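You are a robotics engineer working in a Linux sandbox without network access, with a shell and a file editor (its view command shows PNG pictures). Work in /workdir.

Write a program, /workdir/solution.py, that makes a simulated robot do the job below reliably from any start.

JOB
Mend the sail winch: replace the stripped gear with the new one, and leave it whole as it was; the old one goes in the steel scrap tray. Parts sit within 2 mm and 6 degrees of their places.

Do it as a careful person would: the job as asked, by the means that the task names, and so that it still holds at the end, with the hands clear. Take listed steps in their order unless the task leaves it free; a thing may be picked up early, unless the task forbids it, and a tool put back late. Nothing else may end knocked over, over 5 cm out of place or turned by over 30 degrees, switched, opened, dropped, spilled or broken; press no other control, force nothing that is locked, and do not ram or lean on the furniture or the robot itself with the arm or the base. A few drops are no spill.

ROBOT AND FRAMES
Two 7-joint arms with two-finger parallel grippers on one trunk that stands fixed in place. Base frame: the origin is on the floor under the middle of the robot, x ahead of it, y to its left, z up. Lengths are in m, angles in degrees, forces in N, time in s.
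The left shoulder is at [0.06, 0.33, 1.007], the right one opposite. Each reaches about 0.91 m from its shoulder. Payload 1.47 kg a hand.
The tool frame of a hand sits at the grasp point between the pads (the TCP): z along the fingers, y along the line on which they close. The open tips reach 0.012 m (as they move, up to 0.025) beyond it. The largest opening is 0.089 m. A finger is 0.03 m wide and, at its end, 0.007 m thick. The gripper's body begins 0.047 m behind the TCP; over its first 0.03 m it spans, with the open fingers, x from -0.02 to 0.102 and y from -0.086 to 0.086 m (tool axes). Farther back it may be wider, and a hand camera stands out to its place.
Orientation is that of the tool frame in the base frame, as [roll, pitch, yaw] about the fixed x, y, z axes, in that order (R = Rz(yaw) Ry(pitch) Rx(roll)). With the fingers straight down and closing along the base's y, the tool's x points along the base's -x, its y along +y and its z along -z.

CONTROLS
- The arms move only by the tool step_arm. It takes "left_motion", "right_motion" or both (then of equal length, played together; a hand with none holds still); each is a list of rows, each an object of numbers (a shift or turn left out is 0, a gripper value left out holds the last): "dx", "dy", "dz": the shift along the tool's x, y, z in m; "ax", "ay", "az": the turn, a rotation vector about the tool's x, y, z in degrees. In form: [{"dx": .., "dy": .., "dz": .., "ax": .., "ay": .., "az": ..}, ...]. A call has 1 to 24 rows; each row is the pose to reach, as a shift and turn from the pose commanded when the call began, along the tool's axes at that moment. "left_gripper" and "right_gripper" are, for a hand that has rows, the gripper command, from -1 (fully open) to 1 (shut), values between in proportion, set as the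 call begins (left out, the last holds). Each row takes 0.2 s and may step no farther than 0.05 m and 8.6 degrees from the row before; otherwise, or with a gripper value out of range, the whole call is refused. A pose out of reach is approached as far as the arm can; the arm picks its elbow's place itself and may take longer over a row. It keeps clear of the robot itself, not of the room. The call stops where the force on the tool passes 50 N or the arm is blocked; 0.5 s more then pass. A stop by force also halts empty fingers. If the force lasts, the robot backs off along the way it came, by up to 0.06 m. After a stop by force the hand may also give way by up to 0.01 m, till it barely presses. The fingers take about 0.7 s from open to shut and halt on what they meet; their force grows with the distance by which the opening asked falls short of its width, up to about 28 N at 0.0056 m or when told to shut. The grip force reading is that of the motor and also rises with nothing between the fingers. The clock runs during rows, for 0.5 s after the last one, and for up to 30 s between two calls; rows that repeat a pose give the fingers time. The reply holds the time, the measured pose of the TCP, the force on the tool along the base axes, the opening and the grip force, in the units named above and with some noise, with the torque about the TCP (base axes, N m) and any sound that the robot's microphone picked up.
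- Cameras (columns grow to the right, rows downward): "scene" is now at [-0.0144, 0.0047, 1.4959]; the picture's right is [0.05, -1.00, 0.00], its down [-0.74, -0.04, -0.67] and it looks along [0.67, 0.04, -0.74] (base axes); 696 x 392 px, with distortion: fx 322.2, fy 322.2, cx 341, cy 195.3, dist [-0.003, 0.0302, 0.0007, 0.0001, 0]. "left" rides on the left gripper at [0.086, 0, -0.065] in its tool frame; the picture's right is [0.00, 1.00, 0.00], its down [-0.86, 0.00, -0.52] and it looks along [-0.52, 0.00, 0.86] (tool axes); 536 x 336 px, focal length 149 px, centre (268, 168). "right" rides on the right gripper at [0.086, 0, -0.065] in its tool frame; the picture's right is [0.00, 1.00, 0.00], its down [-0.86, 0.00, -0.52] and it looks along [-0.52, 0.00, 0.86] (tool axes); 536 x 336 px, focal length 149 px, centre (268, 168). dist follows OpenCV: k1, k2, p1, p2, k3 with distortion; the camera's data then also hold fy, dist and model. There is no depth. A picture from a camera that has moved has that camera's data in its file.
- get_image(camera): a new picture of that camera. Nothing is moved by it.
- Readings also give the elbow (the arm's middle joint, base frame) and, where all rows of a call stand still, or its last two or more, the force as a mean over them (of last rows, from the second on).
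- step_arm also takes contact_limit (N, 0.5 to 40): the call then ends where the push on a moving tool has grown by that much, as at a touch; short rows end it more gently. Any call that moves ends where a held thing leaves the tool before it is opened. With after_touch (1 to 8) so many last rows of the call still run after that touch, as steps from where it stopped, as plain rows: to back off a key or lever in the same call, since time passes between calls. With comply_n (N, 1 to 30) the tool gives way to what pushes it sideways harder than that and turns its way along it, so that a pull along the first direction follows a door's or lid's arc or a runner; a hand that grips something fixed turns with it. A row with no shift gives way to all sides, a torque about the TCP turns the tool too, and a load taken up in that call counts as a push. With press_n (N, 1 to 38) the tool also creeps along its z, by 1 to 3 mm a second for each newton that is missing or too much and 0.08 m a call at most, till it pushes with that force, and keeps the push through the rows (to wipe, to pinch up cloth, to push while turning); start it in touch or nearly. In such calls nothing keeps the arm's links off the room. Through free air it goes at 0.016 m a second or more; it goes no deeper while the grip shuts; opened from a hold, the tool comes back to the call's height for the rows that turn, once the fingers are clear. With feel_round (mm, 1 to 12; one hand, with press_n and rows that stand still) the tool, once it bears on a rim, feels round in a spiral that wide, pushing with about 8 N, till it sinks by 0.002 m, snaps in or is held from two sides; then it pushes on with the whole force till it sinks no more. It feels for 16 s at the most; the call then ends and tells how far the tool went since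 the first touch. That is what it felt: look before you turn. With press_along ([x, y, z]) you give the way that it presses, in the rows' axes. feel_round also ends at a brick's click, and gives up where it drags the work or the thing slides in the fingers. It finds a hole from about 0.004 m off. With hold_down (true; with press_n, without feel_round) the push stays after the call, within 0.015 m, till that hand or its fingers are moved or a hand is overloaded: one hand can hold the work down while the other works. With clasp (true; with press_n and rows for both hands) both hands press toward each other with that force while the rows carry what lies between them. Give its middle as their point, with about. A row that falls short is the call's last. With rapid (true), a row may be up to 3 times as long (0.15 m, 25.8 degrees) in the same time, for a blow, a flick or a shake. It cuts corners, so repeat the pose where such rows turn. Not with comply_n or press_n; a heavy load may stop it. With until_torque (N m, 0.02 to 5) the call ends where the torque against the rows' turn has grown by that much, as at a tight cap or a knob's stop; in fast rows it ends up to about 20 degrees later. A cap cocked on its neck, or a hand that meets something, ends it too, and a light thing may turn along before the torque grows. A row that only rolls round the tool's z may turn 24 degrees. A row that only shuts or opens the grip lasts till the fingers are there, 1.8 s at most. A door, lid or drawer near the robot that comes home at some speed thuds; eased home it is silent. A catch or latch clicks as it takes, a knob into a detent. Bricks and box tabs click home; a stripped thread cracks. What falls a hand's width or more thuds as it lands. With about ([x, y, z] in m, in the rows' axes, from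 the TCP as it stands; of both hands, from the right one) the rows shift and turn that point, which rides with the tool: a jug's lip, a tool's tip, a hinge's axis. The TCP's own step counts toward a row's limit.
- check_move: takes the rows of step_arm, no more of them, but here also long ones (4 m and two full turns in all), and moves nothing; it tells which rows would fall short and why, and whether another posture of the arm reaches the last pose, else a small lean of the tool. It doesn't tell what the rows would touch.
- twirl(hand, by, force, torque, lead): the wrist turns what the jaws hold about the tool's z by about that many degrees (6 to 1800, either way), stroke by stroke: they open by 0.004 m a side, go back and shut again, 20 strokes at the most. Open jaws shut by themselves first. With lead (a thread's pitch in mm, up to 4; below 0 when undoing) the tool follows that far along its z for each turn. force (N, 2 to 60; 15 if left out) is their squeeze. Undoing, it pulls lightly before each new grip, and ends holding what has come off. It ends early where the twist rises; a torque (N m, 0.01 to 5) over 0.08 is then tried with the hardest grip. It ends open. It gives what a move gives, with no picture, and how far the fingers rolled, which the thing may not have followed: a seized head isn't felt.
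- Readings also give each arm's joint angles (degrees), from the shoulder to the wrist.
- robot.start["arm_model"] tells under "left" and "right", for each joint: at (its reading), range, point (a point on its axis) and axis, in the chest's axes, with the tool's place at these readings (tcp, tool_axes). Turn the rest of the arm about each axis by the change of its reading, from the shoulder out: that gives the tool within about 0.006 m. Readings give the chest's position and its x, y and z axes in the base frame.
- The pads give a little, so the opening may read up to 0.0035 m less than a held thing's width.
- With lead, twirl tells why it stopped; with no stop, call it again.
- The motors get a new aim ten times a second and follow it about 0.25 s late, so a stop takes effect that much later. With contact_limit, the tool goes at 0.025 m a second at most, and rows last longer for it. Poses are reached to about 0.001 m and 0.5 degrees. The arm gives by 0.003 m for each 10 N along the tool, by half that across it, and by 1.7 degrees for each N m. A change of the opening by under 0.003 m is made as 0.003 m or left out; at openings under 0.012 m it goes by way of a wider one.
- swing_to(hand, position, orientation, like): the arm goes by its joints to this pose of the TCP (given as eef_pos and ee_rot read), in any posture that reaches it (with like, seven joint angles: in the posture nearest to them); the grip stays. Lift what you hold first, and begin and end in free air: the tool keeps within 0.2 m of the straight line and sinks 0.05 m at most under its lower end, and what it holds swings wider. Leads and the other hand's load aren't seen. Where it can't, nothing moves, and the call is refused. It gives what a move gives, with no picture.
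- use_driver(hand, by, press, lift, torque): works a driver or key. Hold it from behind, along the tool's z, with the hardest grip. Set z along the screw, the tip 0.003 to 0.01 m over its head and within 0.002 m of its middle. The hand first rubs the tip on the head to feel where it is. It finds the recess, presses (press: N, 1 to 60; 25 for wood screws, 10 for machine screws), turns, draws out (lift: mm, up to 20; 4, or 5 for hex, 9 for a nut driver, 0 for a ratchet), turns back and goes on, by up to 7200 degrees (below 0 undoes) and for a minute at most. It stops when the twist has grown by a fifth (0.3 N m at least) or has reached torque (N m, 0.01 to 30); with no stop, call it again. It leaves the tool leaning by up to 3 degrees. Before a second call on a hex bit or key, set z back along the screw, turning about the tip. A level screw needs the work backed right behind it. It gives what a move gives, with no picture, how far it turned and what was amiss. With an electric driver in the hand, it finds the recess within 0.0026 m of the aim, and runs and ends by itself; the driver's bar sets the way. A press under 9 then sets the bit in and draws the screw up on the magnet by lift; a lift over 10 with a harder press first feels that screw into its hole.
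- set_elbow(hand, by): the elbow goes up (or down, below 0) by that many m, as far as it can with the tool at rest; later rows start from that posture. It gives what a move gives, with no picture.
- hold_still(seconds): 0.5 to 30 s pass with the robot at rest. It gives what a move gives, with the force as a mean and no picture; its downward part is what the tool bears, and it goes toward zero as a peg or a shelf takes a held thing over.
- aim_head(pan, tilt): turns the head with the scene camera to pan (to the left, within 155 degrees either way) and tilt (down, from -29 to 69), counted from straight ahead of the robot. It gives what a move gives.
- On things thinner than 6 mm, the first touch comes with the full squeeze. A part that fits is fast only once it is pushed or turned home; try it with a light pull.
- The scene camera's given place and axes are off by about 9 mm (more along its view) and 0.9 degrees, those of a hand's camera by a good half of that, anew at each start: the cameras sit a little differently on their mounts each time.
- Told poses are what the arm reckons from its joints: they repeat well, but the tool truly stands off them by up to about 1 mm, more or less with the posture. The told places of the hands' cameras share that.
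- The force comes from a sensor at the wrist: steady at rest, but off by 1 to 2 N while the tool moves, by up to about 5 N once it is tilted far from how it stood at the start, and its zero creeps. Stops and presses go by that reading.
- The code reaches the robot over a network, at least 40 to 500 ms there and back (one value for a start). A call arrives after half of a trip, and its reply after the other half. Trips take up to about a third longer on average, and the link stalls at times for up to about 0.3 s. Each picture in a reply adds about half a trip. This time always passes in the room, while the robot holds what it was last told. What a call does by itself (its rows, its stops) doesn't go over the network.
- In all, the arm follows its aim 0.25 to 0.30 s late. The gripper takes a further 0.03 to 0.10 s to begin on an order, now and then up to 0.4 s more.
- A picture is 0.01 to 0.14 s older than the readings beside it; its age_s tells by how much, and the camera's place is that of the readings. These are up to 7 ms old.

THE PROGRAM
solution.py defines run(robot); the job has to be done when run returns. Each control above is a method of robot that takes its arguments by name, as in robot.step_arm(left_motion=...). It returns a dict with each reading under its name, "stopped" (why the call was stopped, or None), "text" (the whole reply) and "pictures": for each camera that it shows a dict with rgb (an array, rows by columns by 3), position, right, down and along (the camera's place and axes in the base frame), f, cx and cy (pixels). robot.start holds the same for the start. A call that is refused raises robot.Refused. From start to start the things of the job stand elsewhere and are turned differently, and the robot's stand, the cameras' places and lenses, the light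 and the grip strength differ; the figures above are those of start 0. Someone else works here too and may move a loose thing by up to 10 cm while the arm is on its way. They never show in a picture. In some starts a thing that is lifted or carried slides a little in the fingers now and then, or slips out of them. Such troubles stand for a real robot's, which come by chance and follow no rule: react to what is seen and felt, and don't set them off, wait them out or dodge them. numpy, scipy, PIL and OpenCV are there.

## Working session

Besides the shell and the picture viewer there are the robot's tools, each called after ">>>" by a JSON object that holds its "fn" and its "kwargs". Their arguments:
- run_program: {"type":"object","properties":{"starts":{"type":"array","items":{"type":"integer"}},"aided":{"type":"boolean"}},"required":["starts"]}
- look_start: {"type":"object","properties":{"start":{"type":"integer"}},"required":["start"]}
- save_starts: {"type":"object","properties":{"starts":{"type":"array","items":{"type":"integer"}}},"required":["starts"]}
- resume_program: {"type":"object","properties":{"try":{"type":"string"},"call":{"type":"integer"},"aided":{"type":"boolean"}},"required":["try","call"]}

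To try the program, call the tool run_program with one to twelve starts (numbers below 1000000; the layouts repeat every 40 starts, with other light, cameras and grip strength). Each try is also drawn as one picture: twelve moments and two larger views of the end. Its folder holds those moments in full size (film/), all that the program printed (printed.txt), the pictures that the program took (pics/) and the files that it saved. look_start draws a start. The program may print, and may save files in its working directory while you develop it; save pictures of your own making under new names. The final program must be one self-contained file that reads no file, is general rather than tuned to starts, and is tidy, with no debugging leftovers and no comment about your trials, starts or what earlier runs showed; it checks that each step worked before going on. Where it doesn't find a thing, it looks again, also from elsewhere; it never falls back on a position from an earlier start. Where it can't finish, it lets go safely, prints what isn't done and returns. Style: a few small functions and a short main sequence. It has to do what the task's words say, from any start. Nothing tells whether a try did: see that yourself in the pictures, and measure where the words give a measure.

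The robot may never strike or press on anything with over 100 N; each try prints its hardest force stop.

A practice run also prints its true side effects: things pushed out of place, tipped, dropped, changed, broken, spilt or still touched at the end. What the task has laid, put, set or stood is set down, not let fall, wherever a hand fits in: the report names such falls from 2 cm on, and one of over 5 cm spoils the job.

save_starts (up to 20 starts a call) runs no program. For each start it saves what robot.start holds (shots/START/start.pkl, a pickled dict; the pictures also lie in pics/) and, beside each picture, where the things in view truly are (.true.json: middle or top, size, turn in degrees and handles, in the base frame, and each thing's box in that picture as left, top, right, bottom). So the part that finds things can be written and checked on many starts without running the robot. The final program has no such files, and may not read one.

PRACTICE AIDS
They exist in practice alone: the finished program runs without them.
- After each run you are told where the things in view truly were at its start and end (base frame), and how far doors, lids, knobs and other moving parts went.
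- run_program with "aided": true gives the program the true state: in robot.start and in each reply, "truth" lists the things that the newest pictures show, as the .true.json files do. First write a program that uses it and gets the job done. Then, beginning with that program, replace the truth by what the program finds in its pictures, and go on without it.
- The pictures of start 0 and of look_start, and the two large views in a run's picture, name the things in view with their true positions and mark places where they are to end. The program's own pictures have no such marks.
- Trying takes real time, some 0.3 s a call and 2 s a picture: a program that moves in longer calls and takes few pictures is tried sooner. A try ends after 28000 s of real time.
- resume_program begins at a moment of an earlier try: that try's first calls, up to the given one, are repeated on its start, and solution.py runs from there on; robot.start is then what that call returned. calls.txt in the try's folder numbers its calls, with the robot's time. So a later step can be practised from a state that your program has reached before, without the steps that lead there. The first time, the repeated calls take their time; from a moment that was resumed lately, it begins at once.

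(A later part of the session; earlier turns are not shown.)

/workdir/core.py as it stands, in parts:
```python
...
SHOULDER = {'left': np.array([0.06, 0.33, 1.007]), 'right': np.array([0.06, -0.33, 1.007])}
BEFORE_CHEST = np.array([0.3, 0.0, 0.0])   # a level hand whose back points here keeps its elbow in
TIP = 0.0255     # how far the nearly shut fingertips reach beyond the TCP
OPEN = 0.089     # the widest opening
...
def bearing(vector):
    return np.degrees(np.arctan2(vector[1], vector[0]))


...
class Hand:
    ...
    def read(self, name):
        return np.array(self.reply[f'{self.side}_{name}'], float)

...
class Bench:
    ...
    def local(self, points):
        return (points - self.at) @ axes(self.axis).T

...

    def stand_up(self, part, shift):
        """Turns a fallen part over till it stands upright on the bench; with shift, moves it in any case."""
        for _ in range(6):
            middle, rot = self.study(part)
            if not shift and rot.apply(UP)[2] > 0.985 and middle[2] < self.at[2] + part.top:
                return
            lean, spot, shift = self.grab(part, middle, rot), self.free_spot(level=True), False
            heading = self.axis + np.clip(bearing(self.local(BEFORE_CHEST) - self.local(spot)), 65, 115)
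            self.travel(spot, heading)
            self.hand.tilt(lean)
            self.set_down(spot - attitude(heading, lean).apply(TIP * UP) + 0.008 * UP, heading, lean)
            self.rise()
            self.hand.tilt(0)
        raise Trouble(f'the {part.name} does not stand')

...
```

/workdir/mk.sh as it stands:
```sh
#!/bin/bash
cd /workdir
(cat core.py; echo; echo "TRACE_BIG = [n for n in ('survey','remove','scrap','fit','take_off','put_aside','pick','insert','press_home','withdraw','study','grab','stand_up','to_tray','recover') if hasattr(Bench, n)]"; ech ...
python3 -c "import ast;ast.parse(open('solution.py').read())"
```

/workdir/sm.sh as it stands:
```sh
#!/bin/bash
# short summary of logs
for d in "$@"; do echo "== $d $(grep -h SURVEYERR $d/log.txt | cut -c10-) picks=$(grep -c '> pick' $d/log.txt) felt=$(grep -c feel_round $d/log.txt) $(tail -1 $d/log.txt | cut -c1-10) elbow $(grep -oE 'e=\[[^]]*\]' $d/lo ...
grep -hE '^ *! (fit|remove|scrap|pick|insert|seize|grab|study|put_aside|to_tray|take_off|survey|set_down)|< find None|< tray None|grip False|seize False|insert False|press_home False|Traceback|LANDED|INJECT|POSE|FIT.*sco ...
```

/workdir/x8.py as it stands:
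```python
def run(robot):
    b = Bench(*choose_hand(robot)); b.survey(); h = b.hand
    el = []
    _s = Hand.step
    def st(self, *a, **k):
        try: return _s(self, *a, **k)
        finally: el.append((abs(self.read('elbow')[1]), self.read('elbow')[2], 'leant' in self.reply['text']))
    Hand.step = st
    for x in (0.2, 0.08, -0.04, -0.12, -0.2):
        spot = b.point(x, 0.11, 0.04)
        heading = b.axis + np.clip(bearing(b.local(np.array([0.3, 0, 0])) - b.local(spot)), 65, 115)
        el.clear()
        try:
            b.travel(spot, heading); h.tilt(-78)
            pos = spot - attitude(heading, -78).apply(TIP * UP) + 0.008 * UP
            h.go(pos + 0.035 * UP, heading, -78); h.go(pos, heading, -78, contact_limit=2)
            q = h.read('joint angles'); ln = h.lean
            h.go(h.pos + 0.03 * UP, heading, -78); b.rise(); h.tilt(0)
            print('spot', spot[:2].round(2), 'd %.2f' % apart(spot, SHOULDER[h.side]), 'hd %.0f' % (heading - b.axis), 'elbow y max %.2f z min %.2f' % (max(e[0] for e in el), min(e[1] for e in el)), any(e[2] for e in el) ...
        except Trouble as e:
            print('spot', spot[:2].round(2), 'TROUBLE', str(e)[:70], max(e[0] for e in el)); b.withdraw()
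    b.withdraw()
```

```bash
cd /workdir && N=12 ./sm.sh runs/034_start{101,139,128,113,108} | cut -c1-160; sed -n '/LANDED/,$p' runs/034_start118/log.txt | grep -v '^ *look' | cut -c1-260 | tail -24; tail -14 runs/034_start118/calls.txt
```

```text
== runs/034_start101  [-0.3  0.5 -0.3] -0.10 picks=3 felt=1 END t=467  elbow -0.31 -0.1
 INJECT cover t=95 p=[-36.2 28.4 125.1]
 ! put_aside slip t=98 p=[-36.6 28.3 126.1]
 LANDED cover 9 ([-65.0, 39.0, 28.0], 'tilt', 89, 'yaw', -12)
 POSE [-65. 40. 30.] tilt 93 ('true', [-65.0, 39.0, 28.0], 89)
 < seize False t=151 p=[-64.3 40.6 75.3]
 POSE [-175. 99. 19.] tilt 93 ('true', [-175.0, 98.0, 18.0], 90)
 POSE [-97. 98. 14.] tilt 6 ('true', [-97.0, 97.0, 12.0], 0)
== runs/034_start139  [-0.4  1.  -0.3] -0.16 picks=0 felt=0 END t=130  elbow 0.33 0.43
 INJECT cover t=95 p=[-45.6 32. 125.1]
 ! put_aside slip t=98 p=[-45.4 32.4 125. ]
 LANDED cover 9 ([-390.0, 631.0, -728.0], 'tilt', 180, 'yaw', 166)
 ! study Trouble('the cover is lost') t=128 p=[-49.4 80.7 219.5]
! remove Trouble('the cover is lost') t=128 p=[-49.4 80.7 219.5]
Stopped: the cover is lost. Not done: take off the cover, scrap the stripped gear, fit the new gear, refit the cover, refit the drum, check the tray.
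== runs/034_start128  [-0.1  0.4 -0.3] -0.24 picks=0 felt=0 END t=117  elbow 0.26 0.4
 INJECT cover t=85 p=[-52.2 50.8 124.9]
 ! put_aside slip t=88 p=[-52.2 50.5 124.6]
 LANDED cover 9 ([61.0, 31.0, -728.0], 'tilt', 180, 'yaw', 146)
 ! study Trouble('the cover is lost') t=116 p=[-49.4 79.1 220.3]
! remove Trouble('the cover is lost') t=116 p=[-49.4 79.1 220.3]
Stopped: the cover is lost. Not done: take off the cover, scrap the stripped gear, fit the new gear, refit the cover, refit the drum, check the tray.
== runs/034_start113  [ 1.3 -0.3  0.3] 0.39 picks=3 felt=1 END t=607  elbow -0.36 -0.12
 INJECT cover t=96 p=[ 76.3 10.5 124.2]
 ! put_aside slip t=98 p=[ 76.9 11.2 123.7]
 LANDED cover 9 ([187.0, 28.0, 12.0], 'tilt', 180, 'yaw', -144)
 POSE [189. 29. 14.] tilt 176 ('true', [187.0, 28.0, 12.0], 180)
 POSE [-236. 111. 20.] tilt 94 ('true', [-238.0, 111.0, 18.0], 90)
 POSE [201. 89. 16.] tilt 12 ('true', [200.0, 89.0, 12.0], 0)
 LANDED cover 25 ([90.0, 103.0, 19.0], 'tilt', 27, 'yaw', -125)
 POSE [ 90. 103. 20.] tilt 23 ('true', [90.0, 103.0, 19.0], 27)
 POSE [202. 90. 16.] tilt 12 ('true', [201.0, 90.0, 12.0], 0)
 < grip False t=397 p=[201.9 90.3 37.3]
 ! seize Mishap('the cover is not gripped') t=397 p=[201.9 90.3 37.3]
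 ! grab Mishap('the cover is not gripped') t=397 p=[201.9 90.3 37.3]
== runs/034_start108  [-0.5 -0.2 -0.4] 0.32 picks=3 felt=1 END t=419  elbow -0.34 -0.07
 INJECT cover t=82 p=[-58.9 -17.2 124.9]
 ! put_aside slip t=84 p=[-59. -17.2 124.7]
 LANDED cover 9 ([-187.0, -84.0, 12.0], 'tilt', 180, 'yaw', 1)
 POSE [-187. -83. 15.] tilt 169 ('true', [-187.0, -84.0, 12.0], 180)
 < seize False t=132 p=[-186.9 -81. 61.6]
 POSE [-91. 122. 21.] tilt 100 ('true', [-92.0, 122.0, 18.0], 90)
 POSE [206. 104. 14.] tilt 3 ('true', [206.0, 104.0, 12.0], 0)
    < grab -78 t=144 p=[-81.3  29.  124.7] h=179.3 l=-0.1 w=0.0743 F=[ 0.  -0.2 -0.9] e=[-0.25  1.23]
    < free_spot [0.5367 0.0339 0.7402] 
      . {'contact_limit': 2}  touch t=163 p=[ 60.4 142.8  25.2] h=98.3 l=-78.0 w=0.0743 F=[ 0.9 -0.6  0.9] e=[-0.06  1.08]
    < set_down None t=166 p=[ 60.1 142.7  55.5] h=98.4 l=-77.9 w=0.0839 F=[ 0.5 -0.3  0.4] e=[-0.07  1.11]
    . {} right hand out of reach, approached as far as the arm can: row 2 (row 2: the arm is stretched; short by 0.001 m and 4.0 degrees)  t=175 p=[ 59.9 142.7 125.9] h=98.2 l=-3.8 w=0.0839 F=[ 0.1 -0.1 -0.2] e=[-0.14  1.06]
    > study (cover)
      . {} right hand out of reach, approached as far as the arm can: row 1 (row 1: the arm is stretched; short by 0.023 m and 1.0 degrees)  t=178 p=[ 59.  141.6 126.4] h=98.2 l=-3.9 w=0.0888 F=[ 0.2  0.  -0.3] e=[-0.15  1.07]
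      . {} right hand out of reach, approached as far as the arm can: row 1 (row 1: the arm is stretched; short by 0.022 m and 1.0 degrees)  t=178 p=[ 57.4 140.3 128.5] h=98.2 l=-3.9 w=0.0888 F=[ 0.   0.1 -0.1] e=[-0.15  1.06]
      . {} right hand out of reach, approached as far as the arm can: row 1 (row 1: the arm is stretched; short by 0.027 m and 2.0 degrees)  t=179 p=[ 56.1 138.5 130.3] h=98.2 l=-4.0 w=0.0888 F=[ 0.1  0.  -0.1] e=[-0.15  1.06]
      . {} right hand out of reach, approached as far as the arm can: row 1 (row 1: the arm is stretched; short by 0.027 m and 2.0 degrees)  t=180 p=[ 54.9 137.8 132.4] h=98.2 l=-4.1 w=0.0888 F=[ 0.2 -0.1 -0.3] e=[-0.15  1.06]
      . {} right hand out of reach, approached as far as the arm can: row 1 (row 1: the arm is stretched; short by 0.026 m and 2.0 degrees)  t=181 p=[ 53.6 136.1 133.1] h=98.2 l=-4.2 w=0.0888 F=[ 0.1  0.1 -0.4] e=[-0.15  1.07]
    ! study Trouble('a place is out of reach') t=181 p=[ 53.6 136.1 133.1] h=98.2 l=-4.2 w=0.0888 F=[ 0.1  0.1 -0.4] e=[-0.15  1.07]
  ! stand_up Trouble('a place is out of reach') t=181 p=[ 53.6 136.1 133.1] h=98.2 l=-4.2 w=0.0888 F=[ 0.1  0.1 -0.4] e=[-0.15  1.07]
! remove Trouble('a place is out of reach') t=181 p=[ 53.6 136.1 133.1] h=98.2 l=-4.2 w=0.0888 F=[ 0.1  0.1 -0.4] e=[-0.15  1.07]
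> withdraw ()
  . {} right hand out of reach, approached as far as the arm can: row 2 (row 2: joint 6 at its end (1 is at the shoulder); short by 0.021 m and 1.0 degrees)  t=183 p=[ 52.2 136.7 156.4] h=98.3 l=-5.0 w=0.0888 F=[ 0.3  0.2 -0.2] e=[-0.15  1.08]
  . {} right hand out of reach, approached as far as the arm can: row 1 (row 1: joint 6 at its end (1 is at the shoulder); short by 0.011 m and 0.0 degrees)  t=184 p=[ 50.4 137.9 167.3] h=98.6 l=-4.9 w=0.0888 F=[ 0.   0.3 -0.5] e=[-0.16  1.08]
  . {} right hand out of reach, approached as far as the arm can: row 1 (row 1: joint 6 at its end (1 is at the shoulder); short by 0.013 m and 1.0 degrees)  t=185 p=[ 50.8 138.8 170.3] h=98.5 l=-5.0 w=0.0888 F=[ 0.3 -0.1 -0.5] e=[-0.16  1.09]
  . {} right hand out of reach, approached as far as the arm can: row 1 (row 1: joint 6 at its end (1 is at the shoulder); short by 0.028 m and 1.0 degrees)  t=186 p=[ 50.5 138.8 173.3] h=98.5 l=-5.0 w=0.0888 F=[ 0.1  0.  -0.6] e=[-0.15  1.08]
  . {} right hand out of reach, approached as far as the arm can: row 1 (row 1: joint 6 at its end (1 is at the shoulder); short by 0.024 m and 1.0 degrees)  t=187 p=[ 51.  139.8 176.6] h=98.5 l=-5.5 w=0.0888 F=[-0.1 -0.1 -0.2] e=[-0.16  1.09]
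  . {} right hand out of reach, approached as far as the arm can: row 1 (row 1: joint 6 at its end (1 is at the shoulder); short by 0.012 m and 0.0 degrees)  t=189 p=[ 49.7 141.7 188.3] h=98.5 l=-5.5 w=0.0888 F=[ 0.1  0.  -0.1] e=[-0.16  1.09]
  . {} right hand out of reach, approached as far as the arm can: row 1 (row 1: joint 6 at its end (1 is at the shoulder); short by 0.005 m and 0.0 degrees)  t=190 p=[ 50.8 141.8 195.3] h=98.5 l=-6.1 w=0.0888 F=[ 0.2 -0.1 -0.4] e=[-0.15  1.09]
< withdraw None t=193 p=[ 49.4 141.1 199.6] h=98.5 l=-6.5 w=0.0888 F=[ 0.1  0.  -0.3] e=[-0.15  1.1 ]
END t=193 p=[ 49.4 141.1 199.6] h=98.5 l=-6.5 w=0.0888 F=[ 0.1  0.  -0.3] e=[-0.15  1.1 ]
115 178.4 s step_arm
116 179.4 s step_arm
117 180.3 s step_arm
118 181.3 s step_arm
119 182.9 s step_arm
120 184.1 s step_arm
121 185.2 s step_arm
122 186.1 s step_arm
123 187.0 s step_arm
124 187.9 s set_elbow
125 188.8 s step_arm
126 190.0 s step_arm
127 191.4 s step_arm
128 192.8 s step_arm
```

```bash
cd /workdir && python3 - <<'EOF'
s = open('core.py').read()
s = s.replace("BEFORE_CHEST = np.array([0.3, 0.0, 0.0])   # a level hand whose back points here keeps its elbow in\n", "")
old = "            heading = self.axis + np.clip(bearing(self.local(BEFORE_CHEST) - self.local(spot)), 65, 115)\n"
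assert old in s
s = s.replace(old, "            heading = self.level_heading(spot)\n")
s = s.replace('''    def stand_up(self, part, shift):''', '''    def level_heading(self, spot):
        """A heading across the front edge at which a level hand keeps its wrist bent and its elbow in."""
        homeward = bearing(self.local(SHOULDER[self.hand.side]) - self.local(spot))
        return self.axis + np.clip(homeward + 45 * self.hand.sign, 65, 115)

    def stand_up(self, part, shift):''')
open('core.py', 'w').write(s)
t = open('x8.py').read()
t = t.replace("b.axis + np.clip(bearing(b.local(np.array([0.3, 0, 0])) - b.local(spot)), 65, 115)", "b.level_heading(spot)")
t = t.replace("(0.2, 0.08, -0.04, -0.12, -0.2)", "(0.22, 0.14, 0.06, -0.04, -0.14, -0.24)")
t = t.replace("q.round())", "q.round(), 'j6 after %.0f' % h.read('joint angles')[5])")
open('x8.py', 'w').write(t)
EOF
./mk.sh && cat x8.py >> solution.py
```

```text
(no output)
```

>>> {"fn": "run_program", "kwargs": {"starts": [118,108,113,104,128], "aided": true}}

```text
start 118: the program ran to its end; ended at 188 s after 146 calls; force stops 0; side effects: none; picture: runs/035_start118/film.png
truly, at the start (base frame, m): new gear middle [0.627, -0.146, 0.767], turned -113.0 degrees; gear cover middle [0.655, -0.03, 0.798], turned -90.0 degrees; winch drum middle [0.655, -0.009, 0.818], turned -90.0 degrees; steel scrap tray top [0.633, 0.082, 0.744], turned -172.0 degrees; battery hatch middle [0.582, 0.309, 0.751], turned -90.0 degrees; steel scrap tray middle [0.633, 0.082, 0.75], turned -172.0 degrees; crystal holder middle [0.695, 0.267, 0.761], turned -90.0 degrees; crystal block middle [0.695, 0.267, 0.748], turned -90.0 degrees; radio module middle [0.69, 0.335, 0.754], turned -90.0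 degrees
truly, at the end (base frame, m): new gear middle [0.627, -0.146, 0.767], turned -113.0 degrees; gear cover middle [0.655, -0.03, 0.798], turned -90.0 degrees; winch drum middle [0.655, -0.009, 0.818], turned -90.0 degrees; steel scrap tray top [0.633, 0.082, 0.744], turned -172.0 degrees; peg block middle [0.627, -0.146, 0.755], turned -113.0 degrees; steel scrap tray middle [0.633, 0.082, 0.75], turned -172.0 degrees; battery hatch middle [0.582, 0.309, 0.751], turned -90.0 degrees
spot [0.55 0.19] d 0.71 hd 92 elbow y max 0.19 z min 1.11 False lean -78 [  72.   53.  -12.   92. -101.   57.  147.] j6 after 74
spot [0.55 0.11] d 0.65 hd 87 elbow y max 0.20 z min 1.17 False lean -78 [  71.   46.  -12.  106. -103.   60.  154.] j6 after 63
spot [0.54 0.03] d 0.60 hd 82 elbow y max 0.24 z min 1.20 False lean -78 [  65.   40.   -8.  116. -104.   66.  158.] j6 after 56
spot [ 0.54 -0.07] d 0.55 hd 73 elbow y max 0.27 z min 1.22 False lean -78 [  54.   35.   -1.  127. -105.   72.  162.] j6 after 51
spot [ 0.54 -0.17] d 0.51 hd 65 elbow y max 0.30 z min 1.23 False lean -78 [  44.   31.    2.  135. -106.   74.  166.] j6 after 49
spot [ 0.54 -0.27] d 0.49 hd 65 elbow y max 0.32 z min 1.25 False lean -78 [  30.   26.    2.  146. -121.   74.  173.] j6 after 46

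start 108: the program ran to its end; ended at 176 s after 146 calls; force stops 0; side effects: none; picture: runs/035_start108/film.png
truly, at the start (base frame, m): new gear middle [0.653, -0.237, 0.767], turned -61.0 degrees; gear cover middle [0.705, -0.08, 0.798], turned -90.0 degrees; winch drum middle [0.705, -0.059, 0.818], turned -90.0 degrees; steel scrap tray top [0.61, -0.065, 0.744], turned 60.0 degrees; battery hatch middle [0.632, 0.259, 0.751], turned -90.0 degrees
truly, at the end (base frame, m): new gear middle [0.653, -0.237, 0.767], turned -61.0 degrees; gear cover middle [0.705, -0.08, 0.798], turned -90.0 degrees; winch drum middle [0.705, -0.059, 0.818], turned -90.0 degrees; steel scrap tray top [0.61, -0.065, 0.744], turned 60.0 degrees; peg block middle [0.653, -0.237, 0.755], turned -61.0 degrees; steel scrap tray middle [0.61, -0.065, 0.75], turned 60.0 degrees; leaflet middle [0.899, -0.049, 0.873], turned -86.0 degrees
spot [0.59 0.14] d 0.71 hd 86 elbow y max 0.18 z min 1.11 False lean -78 [  67.   54.  -12.   92. -100.   58.  148.] j6 after 73
spot [0.59 0.06] d 0.66 hd 81 elbow y max 0.22 z min 1.17 False lean -78 [  62.   47.   -9.  104. -104.   62.  153.] j6 after 63
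spot [ 0.59 -0.02] d 0.62 hd 75 elbow y max 0.26 z min 1.19 False lean -78 [  57.   42.   -7.  114. -105.   65.  157.] j6 after 58
spot [ 0.59 -0.12] d 0.57 hd 66 elbow y max 0.29 z min 1.21 False lean -78 [  49.   37.   -5.  122. -106.   69.  161.] j6 after 53
spot [ 0.59 -0.22] d 0.55 hd 65 elbow y max 0.31 z min 1.23 False lean -78 [  37.   32.   -4.  133. -117.   69.  168.] j6 after 51
spot [ 0.59 -0.32] d 0.53 hd 65 elbow y max 0.33 z min 1.24 False lean -78 [  31.   29.  -11.  141. -132.   67.  176.] j6 after 49

start 113: the program ran to its end; ended at 187 s after 147 calls; force stops 0; side effects: none; picture: runs/035_start113/film.png
truly, at the start (base frame, m): new gear middle [0.592, -0.373, 0.767], turned -114.0 degrees; gear cover middle [0.655, -0.23, 0.798], turned -90.0 degrees; winch drum middle [0.655, -0.209, 0.818], turned -90.0 degrees; steel scrap tray top [0.571, -0.234, 0.744], turned -97.0 degrees; battery hatch middle [0.582, 0.109, 0.751], turned -90.0 degrees; crystal holder middle [0.695, 0.067, 0.761], turned -90.0 degrees; peg block middle [0.592, -0.373, 0.755], turned -114.0 degrees; crystal block middle [0.695, 0.067, 0.748], turned -90.0 degrees; radio module middle [0.69, 0.135, 0.754], turned -90.0 degrees; steel scrap tray middle [0.571, -0.234, 0.75], turned -97.0 degrees
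truly, at the end (base frame, m): new gear middle [0.592, -0.373, 0.767], turned -114.0 degrees; gear cover middle [0.655, -0.23, 0.798], turned -90.0 degrees; winch drum middle [0.655, -0.209, 0.818], turned -90.0 degrees; steel scrap tray top [0.571, -0.234, 0.744], turned -97.0 degrees; peg block middle [0.592, -0.373, 0.755], turned -114.0 degrees; steel scrap tray middle [0.571, -0.234, 0.75], turned -97.0 degrees; leaflet middle [0.84, -0.328, 0.873], turned -87.0 degrees
spot [ 0.54 -0.01] d 0.58 hd 78 elbow y max 0.32 z min 1.21 False lean -78 [  52.   38.    4.  122. -108.   73.  159.] j6 after 54
spot [ 0.54 -0.09] d 0.54 hd 71 elbow y max 0.29 z min 1.22 False lean -78 [  45.   34.    7.  129. -107.   76.  162.] j6 after 50
spot [ 0.54 -0.17] d 0.51 hd 65 elbow y max 0.31 z min 1.23 False lean -78 [  35.   31.    9.  136. -110.   77.  165.] j6 after 48
spot [ 0.55 -0.27] d 0.49 hd 65 elbow y max 0.32 z min 1.25 False lean -78 [  21.   26.   10.  147. -124.   77.  171.] j6 after 46
spot [ 0.55 -0.37] d 0.49 hd 65 elbow y max 0.34 z min 1.25 False lean -78 [   4.   24.    9.  153. -143.   78.  175.] j6 after 46
spot [ 0.55 -0.47] d 0.51 hd 65 elbow y max 0.36 z min 1.12 False lean -78 [  3.  58. -10. 143.  19. -95.  15.] j6 after 48

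start 104: the program ran to its end; ended at 230 s after 147 calls; force stops 0; side effects: none; picture: runs/035_start104/film.png
truly, at the start (base frame, m): new gear middle [0.753, 0.236, 0.767], turned -39.0 degrees; gear cover middle [0.661, 0.336, 0.798], turned -45.0 degrees; winch drum middle [0.646, 0.351, 0.818], turned -45.0 degrees; steel scrap tray top [0.605, 0.251, 0.744], turned -70.0 degrees; battery hatch middle [0.37, 0.524, 0.751], turned -45.0 degrees; crystal holder middle [0.479, 0.574, 0.761], turned -45.0 degrees; crystal block middle [0.479, 0.574, 0.748], turned -45.0 degrees; radio module middle [0.428, 0.619, 0.754], turned -45.0 degrees; steel scrap tray middle [0.605, 0.251, 0.75], turned -70.0 degrees; cream radio set middle [0.315, 0.746, 0.787], turned -45.0 degrees
truly, at the end (base frame, m): new gear middle [0.753, 0.236, 0.767], turned -39.0 degrees; gear cover middle [0.661, 0.336, 0.798], turned -45.0 degrees; winch drum middle [0.646, 0.351, 0.818], turned -45.0 degrees; steel scrap tray top [0.605, 0.251, 0.744], turned -70.0 degrees; peg block middle [0.753, 0.236, 0.755], turned -39.0 degrees; steel scrap tray middle [0.605, 0.251, 0.75], turned -70.0 degrees; door middle [0.511, -0.511, 0.999], turned to 0.0 degrees (shut 0.0, open 100.0); leaflet middle [0.879, 0.425, 0.873], turned -48.0 degrees; door lever middle [0.306, -0.715, 1.021], turned to -0.0 degrees (shut 0.0, open 40.0)
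truly, parts that move: door turns from 0 (shut) to 100 (open) degrees: 0 at the start, 0 to 0 on the way, 0 at the end; door lever turns from 0 (shut) to 40 (open) degrees: -0 at the start, -0 to -0 on the way, -0 at the end
spot [0.43 0.41] d 0.38 hd 103 elbow y max 0.44 z min 1.21 False lean -78 [ -26.   37.   51.  154. -104.  105.  173.] j6 after 44
spot [0.48 0.36] d 0.43 hd 94 elbow y max 0.33 z min 1.24 False lean -78 [   2.   29.   28.  148. -104.   89.  170.] j6 after 44
spot [0.54 0.3 ] d 0.48 hd 87 elbow y max 0.33 z min 1.24 False lean -78 [  22.   30.   11.  139. -105.   80.  167.] j6 after 46
spot [0.61 0.23] d 0.56 hd 80 elbow y max 0.31 z min 1.21 False lean -78 [  43.   36.  -10.  125. -104.   67.  163.] j6 after 52
spot [0.68 0.16] d 0.64 hd 75 elbow y max 0.31 z min 1.18 False lean -78 [  39.   45.   -5.  108. -106.   65.  154.] j6 after 61
spot [0.75 0.09] d 0.73 hd 71 elbow y max 0.25 z min 1.05 False lean -78 [ 48.  58. -19.  86. -95.  52. 145.] j6 after 88

start 128: the program ran to its end; ended at 181 s after 142 calls; force stops 0; side effects: none; picture: runs/035_start128/film.png
truly, at the start (base frame, m): new gear middle [0.648, 0.279, 0.767], turned -17.0 degrees; gear cover middle [0.52, 0.406, 0.798], turned -45.0 degrees; winch drum middle [0.505, 0.421, 0.818], turned -45.0 degrees; steel scrap tray top [0.439, 0.489, 0.744], turned -121.0 degrees; steel scrap tray middle [0.439, 0.489, 0.75], turned -121.0 degrees; crystal holder middle [0.338, 0.645, 0.761], turned -45.0 degrees; leaflet middle [0.722, 0.496, 0.873], turned -47.0 degrees; crystal block middle [0.338, 0.645, 0.748], turned -45.0 degrees; battery hatch middle [0.229, 0.595, 0.751], turned -45.0 degrees; radio module middle [0.287, 0.689, 0.754], turned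 -45.0 degrees; peg block middle [0.648, 0.279, 0.755], turned -17.0 degrees
truly, at the end (base frame, m): new gear middle [0.648, 0.279, 0.767], turned -17.0 degrees; gear cover middle [0.52, 0.406, 0.798], turned -45.0 degrees; winch drum middle [0.505, 0.421, 0.818], turned -45.0 degrees; steel scrap tray top [0.439, 0.489, 0.744], turned -121.0 degrees; door middle [0.369, -0.44, 0.999], turned to 0.0 degrees (shut 0.0, open 100.0); peg block middle [0.648, 0.279, 0.755], turned -17.0 degrees; leaflet middle [0.722, 0.496, 0.873], turned -47.0 degrees; steel scrap tray middle [0.439, 0.489, 0.75], turned -121.0 degrees
truly, parts that move: door turns from 0 (shut) to 100 (open) degrees: 0 at the start, 0 to 0 on the way, 0 at the end
spot [0.29 0.48] TROUBLE a place is out of reach 0.4881
spot [0.34 0.43] d 0.30 hd 109 elbow y max 0.55 z min 1.17 False lean -78 [114.  52. -61. 166. -46.  35. 161.] j6 after 47
spot [0.4  0.37] d 0.34 hd 97 elbow y max 0.60 z min 1.13 False lean -78 [ 151.  -48. -119.  158. -105.  119.  175.] j6 after 46
spot [0.47 0.3 ] d 0.41 hd 86 elbow y max 0.34 z min 1.25 False lean -78 [ 33.  25.   8. 149. -98.  80. 173.] j6 after 44
spot [0.54 0.23] d 0.49 hd 78 elbow y max 0.30 z min 1.23 False lean -78 [ 61.  32. -21. 137. -99.  65. 169.] j6 after 47
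spot [0.61 0.16] d 0.58 hd 73 elbow y max 0.28 z min 1.20 False lean -78 [  56.   39.  -17.  122. -102.   62.  162.] j6 after 53
```

```bash
cd /workdir && cp core.py core_v4.py && cp core.py solution.py && wc -l solution.py && awk 'length>120 {print FILENAME": "FNR}' solution.py; grep -nE 'truth|open\(|pickle|log\(|print\(|TODO|start [0-9]|trial |debug' solution.py; python3 -m pyflakes solution.py 2>&1 | head; python3 - <<'EOF'
import ast, re
s = open('solution.py').read(); t = ast.parse(s)
names = [n.name for n in ast.walk(t) if isinstance(n, (ast.FunctionDef, ast.ClassDef))] + [x.id for n in t.body if isinstance(n, ast.Assign) for g in n.targets for x in ast.walk(g) if isinstance(x, ast.Name)]
print('used once only:', [n for n in names if len(re.findall(r'\b' + n + r'\b', s)) < 2])
print('longest:', sorted(((n.end_lineno - n.lineno + 1, n.name) for n in ast.walk(t) if isinstance(n, ast.FunctionDef)), reverse=True)[:5])
EOF
grep -n '#' solution.py
```

```text
846 solution.py
844:        print(f'Stopped: {trouble}. Not done: {", ".join(step[0] for step in steps)}.')
python3.13: No module named pyflakes
used once only: ['run']
longest: [(30, 'fit_pose'), (23, 'take_off'), (22, 'survey'), (22, 'pick'), (21, 'go')]
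12:TIP = 0.0255     # how far the nearly shut fingertips reach beyond the TCP
13:OPEN = 0.089     # the widest opening
14:POKE = 0.014     # the opening at which the fingertips feel and press
15:SPARE = 0.014    # how much wider than a part the fingers open to take it
16:TRAVEL = 0.125   # height of the TCP over the bench at which a held part clears the winch
17:CELL = 0.002     # cell size of the map of the bench
28:# ---------------------------------------------------------------- geometry
76:# seat: the part's foot in the winch's frame (x toward the drum, z up from the bench)
77:# top, grip: height of its top face, and of the fingertips that hold it, over its foot
78:# lead: how far it slides on to its seat; pull: the most force that may be used to take it off
79:# shape: the corners of its convex pieces
87:PEG, TRAY_FLOOR = 0.020, 0.004   # heights at which a gear rests on its peg and in the tray
90:# ---------------------------------------------------------------- seeing
319:    if abs(up[2]) < 0.4:   # a drum on its rim hides its bore, but one half turned over faces away from the robot
325:# ---------------------------------------------------------------- moving
463:# ---------------------------------------------------------------- the job
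670:            further = 2.6 * (hand.read('gripper_width') - 0.018) ** 2   # what the tips gain in reach as they shut
```

>>> {"fn": "run_program", "kwargs": {"starts": [200,201,202,203,204,205,206,207,208,209,210,211]}}

```text
start 200: the program ran to its end; ended at 309 s after 184 calls; force stops 0; side effects: none; picture: runs/036_start200/film.png
truly, at the start (base frame, m): new gear middle [0.68, -0.199, 0.767], turned -56.0 degrees; gear cover middle [0.655, -0.03, 0.798], turned -90.0 degrees; winch drum middle [0.655, -0.009, 0.818], turned -90.0 degrees; steel scrap tray top [0.675, 0.13, 0.744], turned -90.0 degrees; battery hatch middle [0.582, 0.309, 0.751], turned -90.0 degrees; steel scrap tray middle [0.675, 0.13, 0.75], turned -90.0 degrees; peg block middle [0.68, -0.199, 0.755], turned -56.0 degrees; crystal holder middle [0.695, 0.267, 0.761], turned -90.0 degrees; crystal block middle [0.695, 0.267, 0.748], turned -90.0 degrees; radio module middle [0.69, 0.335, 0.754], turned -90.0 degrees
truly, at the end (base frame, m): new gear middle [0.655, -0.027, 0.796], turned -56.0 degrees; gear cover middle [0.655, -0.03, 0.798], turned -90.0 degrees; winch drum middle [0.655, -0.009, 0.818], turned -90.0 degrees; stripped gear middle [0.677, 0.131, 0.751], turned 30.0 degrees; steel scrap tray top [0.675, 0.13, 0.744], turned -90.0 degrees; steel scrap tray middle [0.675, 0.13, 0.75], turned -90.0 degrees; peg block middle [0.68, -0.199, 0.755], turned -56.0 degrees; leaflet middle [0.868, -0.011, 0.873], turned -96.0 degrees; crystal holder middle [0.695, 0.267, 0.761], turned -90.0 degrees; crystal block middle [0.695, 0.267, 0.748], turned -90.0 degrees; battery hatch middle [0.582, 0.309, 0.751], turned -90.0 degrees; radio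 module middle [0.69, 0.335, 0.754], turned -90.0 degrees

start 201: the program ran to its end; ended at 328 s after 186 calls; force stops 0; side effects: none; picture: runs/036_start201/film.png
truly, at the start (base frame, m): new gear middle [0.667, -0.246, 0.767], turned -59.0 degrees; gear cover middle [0.705, -0.08, 0.798], turned -90.0 degrees; winch drum middle [0.705, -0.059, 0.818], turned -90.0 degrees; steel scrap tray top [0.725, 0.08, 0.744], turned -90.0 degrees; peg block middle [0.667, -0.246, 0.755], turned -59.0 degrees
truly, at the end (base frame, m): new gear middle [0.705, -0.077, 0.796], turned -59.0 degrees; gear cover middle [0.705, -0.08, 0.798], turned -90.0 degrees; winch drum middle [0.705, -0.059, 0.818], turned -95.0 degrees; stripped gear middle [0.727, 0.081, 0.751], turned 32.0 degrees; steel scrap tray top [0.725, 0.08, 0.744], turned -90.0 degrees; leaflet middle [0.893, -0.146, 0.873], turned -93.0 degrees; peg block middle [0.667, -0.246, 0.755], turned -59.0 degrees; steel scrap tray middle [0.725, 0.08, 0.75], turned -90.0 degrees; crystal holder middle [0.745, 0.217, 0.761], turned -90.0 degrees; crystal block middle [0.745, 0.217, 0.748], turned -90.0 degrees; battery hatch middle [0.632, 0.259, 0.751], turned -90.0 degrees; radio module middle [0.74, 0.285, 0.754], turned -90.0 degrees

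start 202: the program ran to its end; ended at 314 s after 190 calls; force stops 0; side effects: none; picture: runs/036_start202/film.png
truly, at the start (base frame, m): new gear middle [0.595, -0.223, 0.767], turned -84.0 degrees; gear cover middle [0.655, -0.03, 0.798], turned -90.0 degrees; winch drum middle [0.655, -0.009, 0.818], turned -90.0 degrees; steel scrap tray top [0.57, -0.113, 0.744], turned -139.0 degrees; peg block middle [0.595, -0.223, 0.755], turned -84.0 degrees; steel scrap tray middle [0.57, -0.113, 0.75], turned -139.0 degrees
truly, at the end (base frame, m): new gear middle [0.655, -0.027, 0.796], turned -84.0 degrees; gear cover middle [0.655, -0.03, 0.798], turned -90.0 degrees; winch drum middle [0.655, -0.009, 0.818], turned -90.0 degrees; stripped gear middle [0.571, -0.113, 0.751], turned -105.0 degrees; steel scrap tray top [0.57, -0.113, 0.744], turned -139.0 degrees; steel scrap tray middle [0.57, -0.113, 0.75], turned -139.0 degrees; peg block middle [0.595, -0.223, 0.755], turned -84.0 degrees; leaflet middle [0.886, -0.069, 0.873], turned -94.0 degrees; crystal holder middle [0.695, 0.267, 0.761], turned -90.0 degrees; crystal block middle [0.695, 0.267, 0.748], turned -90.0 degrees; battery hatch middle [0.582, 0.309, 0.751], turned -90.0 degrees; radio module middle [0.69, 0.335, 0.754], turned -90.0 degrees

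start 203: the program ran to its end; ended at 327 s after 183 calls; force stops 0; side effects: none; picture: runs/036_start203/film.png
truly, at the start (base frame, m): new gear middle [0.623, -0.24, 0.767], turned -115.0 degrees; gear cover middle [0.655, -0.08, 0.798], turned -90.0 degrees; winch drum middle [0.655, -0.059, 0.818], turned -90.0 degrees; steel scrap tray top [0.675, 0.08, 0.744], turned -90.0 degrees; peg block middle [0.623, -0.24, 0.755], turned -115.0 degrees; battery hatch middle [0.582, 0.259, 0.751], turned -90.0 degrees
truly, at the end (base frame, m): new gear middle [0.655, -0.077, 0.796], turned -115.0 degrees; gear cover middle [0.655, -0.08, 0.798], turned -90.0 degrees; winch drum middle [0.655, -0.059, 0.818], turned -81.0 degrees; stripped gear middle [0.675, 0.08, 0.751], turned 0.0 degrees; steel scrap tray top [0.675, 0.08, 0.744], turned -90.0 degrees; peg block middle [0.623, -0.24, 0.755], turned -115.0 degrees; leaflet middle [0.857, -0.093, 0.873], turned -90.0 degrees; steel scrap tray middle [0.675, 0.08, 0.75], turned -90.0 degrees; crystal holder middle [0.695, 0.217, 0.761], turned -90.0 degrees; crystal block middle [0.695, 0.217, 0.748], turned -90.0 degrees; battery hatch middle [0.582, 0.259, 0.751], turned -90.0 degrees; radio module middle [0.69, 0.285, 0.754], turned -90.0 degrees

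start 204: the program ran to its end; ended at 293 s after 195 calls; force stops 0; side effects: none; picture: runs/036_start204/film.png
truly, at the start (base frame, m): new gear middle [0.621, -0.248, 0.767], turned -64.0 degrees; gear cover middle [0.705, -0.13, 0.798], turned -90.0 degrees; winch drum middle [0.705, -0.109, 0.818], turned -90.0 degrees; steel scrap tray top [0.617, -0.077, 0.744], turned 4.0 degrees; peg block middle [0.621, -0.248, 0.755], turned -64.0 degrees; steel scrap tray middle [0.617, -0.077, 0.75], turned 4.0 degrees; battery hatch middle [0.632, 0.209, 0.751], turned -90.0 degrees
truly, at the end (base frame, m): new gear middle [0.705, -0.127, 0.796], turned -64.0 degrees; gear cover middle [0.705, -0.13, 0.798], turned -90.0 degrees; winch drum middle [0.705, -0.109, 0.818], turned -89.0 degrees; stripped gear middle [0.616, -0.076, 0.751], turned -180.0 degrees; steel scrap tray top [0.617, -0.077, 0.744], turned 4.0 degrees; steel scrap tray middle [0.617, -0.077, 0.75], turned 4.0 degrees; peg block middle [0.621, -0.248, 0.755], turned -64.0 degrees; leaflet middle [0.923, -0.091, 0.873], turned -88.0 degrees; crystal holder middle [0.745, 0.167, 0.761], turned -90.0 degrees; crystal block middle [0.745, 0.167, 0.748], turned -90.0 degrees; battery hatch middle [0.632, 0.209, 0.751], turned -90.0 degrees; radio module middle [0.74, 0.235, 0.754], turned -90.0 degrees

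start 205: the program ran to its end; ended at 323 s after 187 calls; force stops 0; side effects: none; picture: runs/036_start205/film.png
truly, at the start (base frame, m): new gear middle [0.636, -0.343, 0.767], turned -102.0 degrees; gear cover middle [0.655, -0.18, 0.798], turned -90.0 degrees; winch drum middle [0.655, -0.159, 0.818], turned -90.0 degrees; steel scrap tray top [0.557, -0.183, 0.744], turned 112.0 degrees; peg block middle [0.636, -0.343, 0.755], turned -102.0 degrees; battery hatch middle [0.582, 0.159, 0.751], turned -90.0 degrees; steel scrap tray middle [0.557, -0.183, 0.75], turned 112.0 degrees
truly, at the end (base frame, m): new gear middle [0.655, -0.177, 0.796], turned -103.0 degrees; gear cover middle [0.655, -0.18, 0.798], turned -90.0 degrees; winch drum middle [0.655, -0.159, 0.818], turned -90.0 degrees; stripped gear middle [0.557, -0.182, 0.751], turned -89.0 degrees; steel scrap tray top [0.557, -0.183, 0.744], turned 112.0 degrees; steel scrap tray middle [0.557, -0.183, 0.75], turned 112.0 degrees; leaflet middle [0.847, -0.131, 0.873], turned -95.0 degrees; peg block middle [0.636, -0.342, 0.755], turned -102.0 degrees; crystal holder middle [0.695, 0.117, 0.761], turned -90.0 degrees; crystal block middle [0.695, 0.117, 0.748], turned -90.0 degrees; battery hatch middle [0.582, 0.159, 0.751], turned -90.0 degrees; radio module middle [0.69, 0.185, 0.754], turned -90.0 degrees

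start 206: the program ran to its end; ended at 322 s after 183 calls; force stops 0; side effects: none; picture: runs/036_start206/film.png
truly, at the start (base frame, m): new gear middle [0.653, -0.311, 0.767], turned -123.0 degrees; gear cover middle [0.705, -0.13, 0.798], turned -90.0 degrees; winch drum middle [0.705, -0.109, 0.818], turned -90.0 degrees; steel scrap tray top [0.725, 0.03, 0.744], turned -90.0 degrees; peg block middle [0.653, -0.311, 0.755], turned -123.0 degrees; battery hatch middle [0.632, 0.209, 0.751], turned -90.0 degrees
truly, at the end (base frame, m): new gear middle [0.705, -0.127, 0.796], turned -122.0 degrees; gear cover middle [0.705, -0.13, 0.798], turned -90.0 degrees; winch drum middle [0.705, -0.109, 0.818], turned -90.0 degrees; stripped gear middle [0.726, 0.032, 0.751], turned 5.0 degrees; steel scrap tray top [0.725, 0.03, 0.744], turned -90.0 degrees; leaflet middle [0.909, -0.125, 0.873], turned -85.0 degrees; steel scrap tray middle [0.725, 0.03, 0.75], turned -90.0 degrees; peg block middle [0.654, -0.312, 0.755], turned -123.0 degrees; crystal holder middle [0.745, 0.167, 0.761], turned -90.0 degrees; crystal block middle [0.745, 0.167, 0.748], turned -90.0 degrees; battery hatch middle [0.632, 0.209, 0.751], turned -90.0 degrees; radio module middle [0.74, 0.235, 0.754], turned -90.0 degrees

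start 207: the program ran to its end; ended at 647 s after 447 calls; force stops 0; side effects: none; picture: runs/036_start207/film.png
truly, at the start (base frame, m): new gear middle [0.757, -0.251, 0.767], turned -129.0 degrees; gear cover middle [0.705, -0.13, 0.798], turned -90.0 degrees; winch drum middle [0.705, -0.109, 0.818], turned -90.0 degrees; steel scrap tray top [0.725, 0.03, 0.744], turned -90.0 degrees; battery hatch middle [0.632, 0.209, 0.751], turned -90.0 degrees
truly, at the end (base frame, m): new gear middle [0.705, -0.127, 0.796], turned -44.0 degrees; gear cover middle [0.61, -0.226, 0.752], turned -90.0 degrees; winch drum middle [0.6, -0.124, 0.747], turned -81.0 degrees; stripped gear middle [0.727, 0.032, 0.751], turned 1.0 degrees; steel scrap tray top [0.725, 0.03, 0.744], turned -90.0 degrees; peg block middle [0.758, -0.251, 0.755], turned -129.0 degrees; steel scrap tray middle [0.725, 0.03, 0.75], turned -90.0 degrees; leaflet middle [0.938, -0.192, 0.873], turned -93.0 degrees; crystal holder middle [0.745, 0.167, 0.761], turned -90.0 degrees; crystal block middle [0.745, 0.167, 0.748], turned -90.0 degrees; battery hatch middle [0.632, 0.209, 0.751], turned -90.0 degrees; radio module middle [0.74, 0.235, 0.754], turned -90.0 degrees
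Stopped: the new gear does not go home. Not done: fit the new gear, refit the cover, refit the drum, check the tray.

start 208: the program ran to its end; ended at 260 s after 187 calls; force stops 0; side effects: none; picture: runs/036_start208/film.png
truly, at the start (base frame, m): new gear middle [0.648, 0.28, 0.767], turned -17.0 degrees; gear cover middle [0.52, 0.407, 0.798], turned -45.0 degrees; winch drum middle [0.505, 0.421, 0.818], turned -45.0 degrees; steel scrap tray top [0.438, 0.489, 0.744], turned -121.0 degrees; crystal holder middle [0.338, 0.645, 0.761], turned -45.0 degrees; steel scrap tray middle [0.438, 0.489, 0.75], turned -121.0 degrees; crystal block middle [0.338, 0.645, 0.748], turned -45.0 degrees; battery hatch middle [0.228, 0.595, 0.751], turned -45.0 degrees; radio module middle [0.286, 0.689, 0.754], turned -45.0 degrees; leaflet middle [0.722, 0.496, 0.873], turned -47.0 degrees; cream radio set middle [0.174, 0.817, 0.787], turned -45.0 degrees
truly, at the end (base frame, m): gear cover middle [0.52, 0.407, 0.798], turned -45.0 degrees; winch drum middle [0.505, 0.421, 0.818], turned -46.0 degrees; stripped gear middle [0.439, 0.49, 0.751], turned 104.0 degrees; steel scrap tray top [0.438, 0.489, 0.744], turned -121.0 degrees; door middle [0.369, -0.44, 0.999], turned to 0.0 degrees (shut 0.0, open 100.0); steel scrap tray middle [0.438, 0.489, 0.75], turned -121.0 degrees; peg block middle [0.647, 0.279, 0.755], turned -17.0 degrees; leaflet middle [0.722, 0.496, 0.873], turned -47.0 degrees; crystal holder middle [0.338, 0.645, 0.761], turned -45.0 degrees; crystal block middle [0.338, 0.645, 0.748], turned -45.0 degrees; battery hatch middle [0.228, 0.595, 0.751], turned -45.0 degrees; radio module middle [0.286, 0.689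, 0.754], turned -45.0 degrees
truly, parts that move: door turns from 0 (shut) to 100 (open) degrees: 0 at the start, 0 to 0 on the way, 0 at the end

start 209: the program ran to its end; ended at 308 s after 191 calls; force stops 0; side effects: none; picture: runs/036_start209/film.png
truly, at the start (base frame, m): new gear middle [0.599, -0.349, 0.767], turned -91.0 degrees; gear cover middle [0.655, -0.23, 0.798], turned -90.0 degrees; winch drum middle [0.655, -0.209, 0.818], turned -90.0 degrees; steel scrap tray top [0.607, -0.129, 0.744], turned -158.0 degrees; peg block middle [0.599, -0.349, 0.755], turned -91.0 degrees; battery hatch middle [0.582, 0.109, 0.751], turned -90.0 degrees; steel scrap tray middle [0.607, -0.129, 0.75], turned -158.0 degrees; crystal holder middle [0.695, 0.067, 0.761], turned -90.0 degrees; crystal block middle [0.695, 0.067, 0.748], turned -90.0 degrees; radio module middle [0.69, 0.135, 0.754], turned -90.0 degrees
truly, at the end (base frame, m): new gear middle [0.655, -0.227, 0.796], turned -91.0 degrees; gear cover middle [0.655, -0.23, 0.798], turned -90.0 degrees; winch drum middle [0.655, -0.209, 0.818], turned -89.0 degrees; stripped gear middle [0.608, -0.129, 0.751], turned 165.0 degrees; steel scrap tray top [0.607, -0.129, 0.744], turned -158.0 degrees; steel scrap tray middle [0.607, -0.129, 0.75], turned -158.0 degrees; peg block middle [0.598, -0.349, 0.755], turned -91.0 degrees; leaflet middle [0.885, -0.194, 0.873], turned -91.0 degrees; crystal holder middle [0.695, 0.067, 0.761], turned -90.0 degrees; crystal block middle [0.695, 0.067, 0.748], turned -90.0 degrees; battery hatch middle [0.582, 0.109, 0.751], turned -90.0 degrees; radio module middle [0.69, 0.135, 0.754], turned -90.0 degrees

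start 210: the program ran to its end; ended at 298 s after 185 calls; force stops 0; side effects: none; picture: runs/036_start210/film.png
truly, at the start (base frame, m): new gear middle [0.651, -0.431, 0.767], turned -104.0 degrees; gear cover middle [0.655, -0.23, 0.798], turned -90.0 degrees; winch drum middle [0.655, -0.209, 0.818], turned -90.0 degrees; steel scrap tray top [0.563, -0.189, 0.744], turned 83.0 degrees; peg block middle [0.651, -0.431, 0.755], turned -104.0 degrees; battery hatch middle [0.582, 0.109, 0.751], turned -90.0 degrees; steel scrap tray middle [0.563, -0.189, 0.75], turned 83.0 degrees; crystal holder middle [0.695, 0.067, 0.761], turned -90.0 degrees; crystal block middle [0.695, 0.067, 0.748], turned -90.0 degrees; radio module middle [0.69, 0.135, 0.754], turned -90.0 degrees
truly, at the end (base frame, m): new gear middle [0.655, -0.227, 0.796], turned -105.0 degrees; gear cover middle [0.655, -0.23, 0.798], turned -90.0 degrees; winch drum middle [0.655, -0.209, 0.818], turned -91.0 degrees; stripped gear middle [0.562, -0.189, 0.751], turned 165.0 degrees; steel scrap tray top [0.563, -0.189, 0.744], turned 83.0 degrees; steel scrap tray middle [0.563, -0.189, 0.75], turned 83.0 degrees; leaflet middle [0.858, -0.283, 0.873], turned -91.0 degrees; peg block middle [0.65, -0.431, 0.755], turned -104.0 degrees; crystal holder middle [0.695, 0.067, 0.761], turned -90.0 degrees; crystal block middle [0.695, 0.067, 0.748], turned -90.0 degrees; battery hatch middle [0.582, 0.109, 0.751], turned -90.0 degrees; radio module middle [0.69, 0.135, 0.754], turned -90.0 degrees

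start 211: the program ran to its end; ended at 270 s after 192 calls; force stops 0; side effects: none; picture: runs/036_start211/film.png
truly, at the start (base frame, m): new gear middle [0.571, -0.249, 0.767], turned -62.0 degrees; gear cover middle [0.655, -0.13, 0.798], turned -90.0 degrees; winch drum middle [0.655, -0.109, 0.818], turned -90.0 degrees; steel scrap tray top [0.675, 0.03, 0.744], turned -90.0 degrees; peg block middle [0.571, -0.249, 0.755], turned -62.0 degrees; battery hatch middle [0.582, 0.209, 0.751], turned -90.0 degrees; steel scrap tray middle [0.675, 0.03, 0.75], turned -90.0 degrees
truly, at the end (base frame, m): new gear middle [0.655, -0.127, 0.796], turned -63.0 degrees; gear cover middle [0.655, -0.13, 0.798], turned -90.0 degrees; winch drum middle [0.655, -0.109, 0.818], turned -120.0 degrees; stripped gear middle [0.675, 0.031, 0.751], turned -60.0 degrees; steel scrap tray top [0.675, 0.03, 0.744], turned -90.0 degrees; peg block middle [0.572, -0.249, 0.755], turned -62.0 degrees; steel scrap tray middle [0.675, 0.03, 0.75], turned -90.0 degrees; leaflet middle [0.858, -0.225, 0.873], turned -84.0 degrees; crystal holder middle [0.695, 0.167, 0.761], turned -90.0 degrees; crystal block middle [0.695, 0.167, 0.748], turned -90.0 degrees; battery hatch middle [0.582, 0.209, 0.751], turned -90.0 degrees; radio module middle [0.69, 0.235, 0.754], turned -90.0 degrees
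```

```bash
cd /workdir && ./mk.sh
```

```text
(no output)
```

>>> {"fn": "run_program", "kwargs": {"starts": [207], "aided": true}}

```text
start 207: the program ran to its end; ended at 237 s after 178 calls; force stops 0; side effects: none; picture: runs/037_start207/film.png
truly, at the start (base frame, m): new gear middle [0.757, -0.251, 0.767], turned -129.0 degrees; gear cover middle [0.705, -0.13, 0.798], turned -90.0 degrees; winch drum middle [0.705, -0.109, 0.818], turned -90.0 degrees; steel scrap tray top [0.725, 0.03, 0.744], turned -90.0 degrees; battery hatch middle [0.632, 0.209, 0.751], turned -90.0 degrees
truly, at the end (base frame, m): gear cover middle [0.705, -0.13, 0.798], turned -90.0 degrees; winch drum middle [0.705, -0.109, 0.818], turned -90.0 degrees; stripped gear middle [0.727, 0.031, 0.751], turned 16.0 degrees; steel scrap tray top [0.725, 0.03, 0.744], turned -90.0 degrees; peg block middle [0.758, -0.251, 0.755], turned -129.0 degrees; steel scrap tray middle [0.725, 0.03, 0.75], turned -90.0 degrees; leaflet middle [0.938, -0.192, 0.873], turned -93.0 degrees; crystal holder middle [0.745, 0.167, 0.761], turned -90.0 degrees; crystal block middle [0.745, 0.167, 0.748], turned -90.0 degrees; battery hatch middle [0.632, 0.209, 0.751], turned -90.0 degrees; radio module middle [0.74, 0.235, 0.754], turned -90.0 degrees
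```

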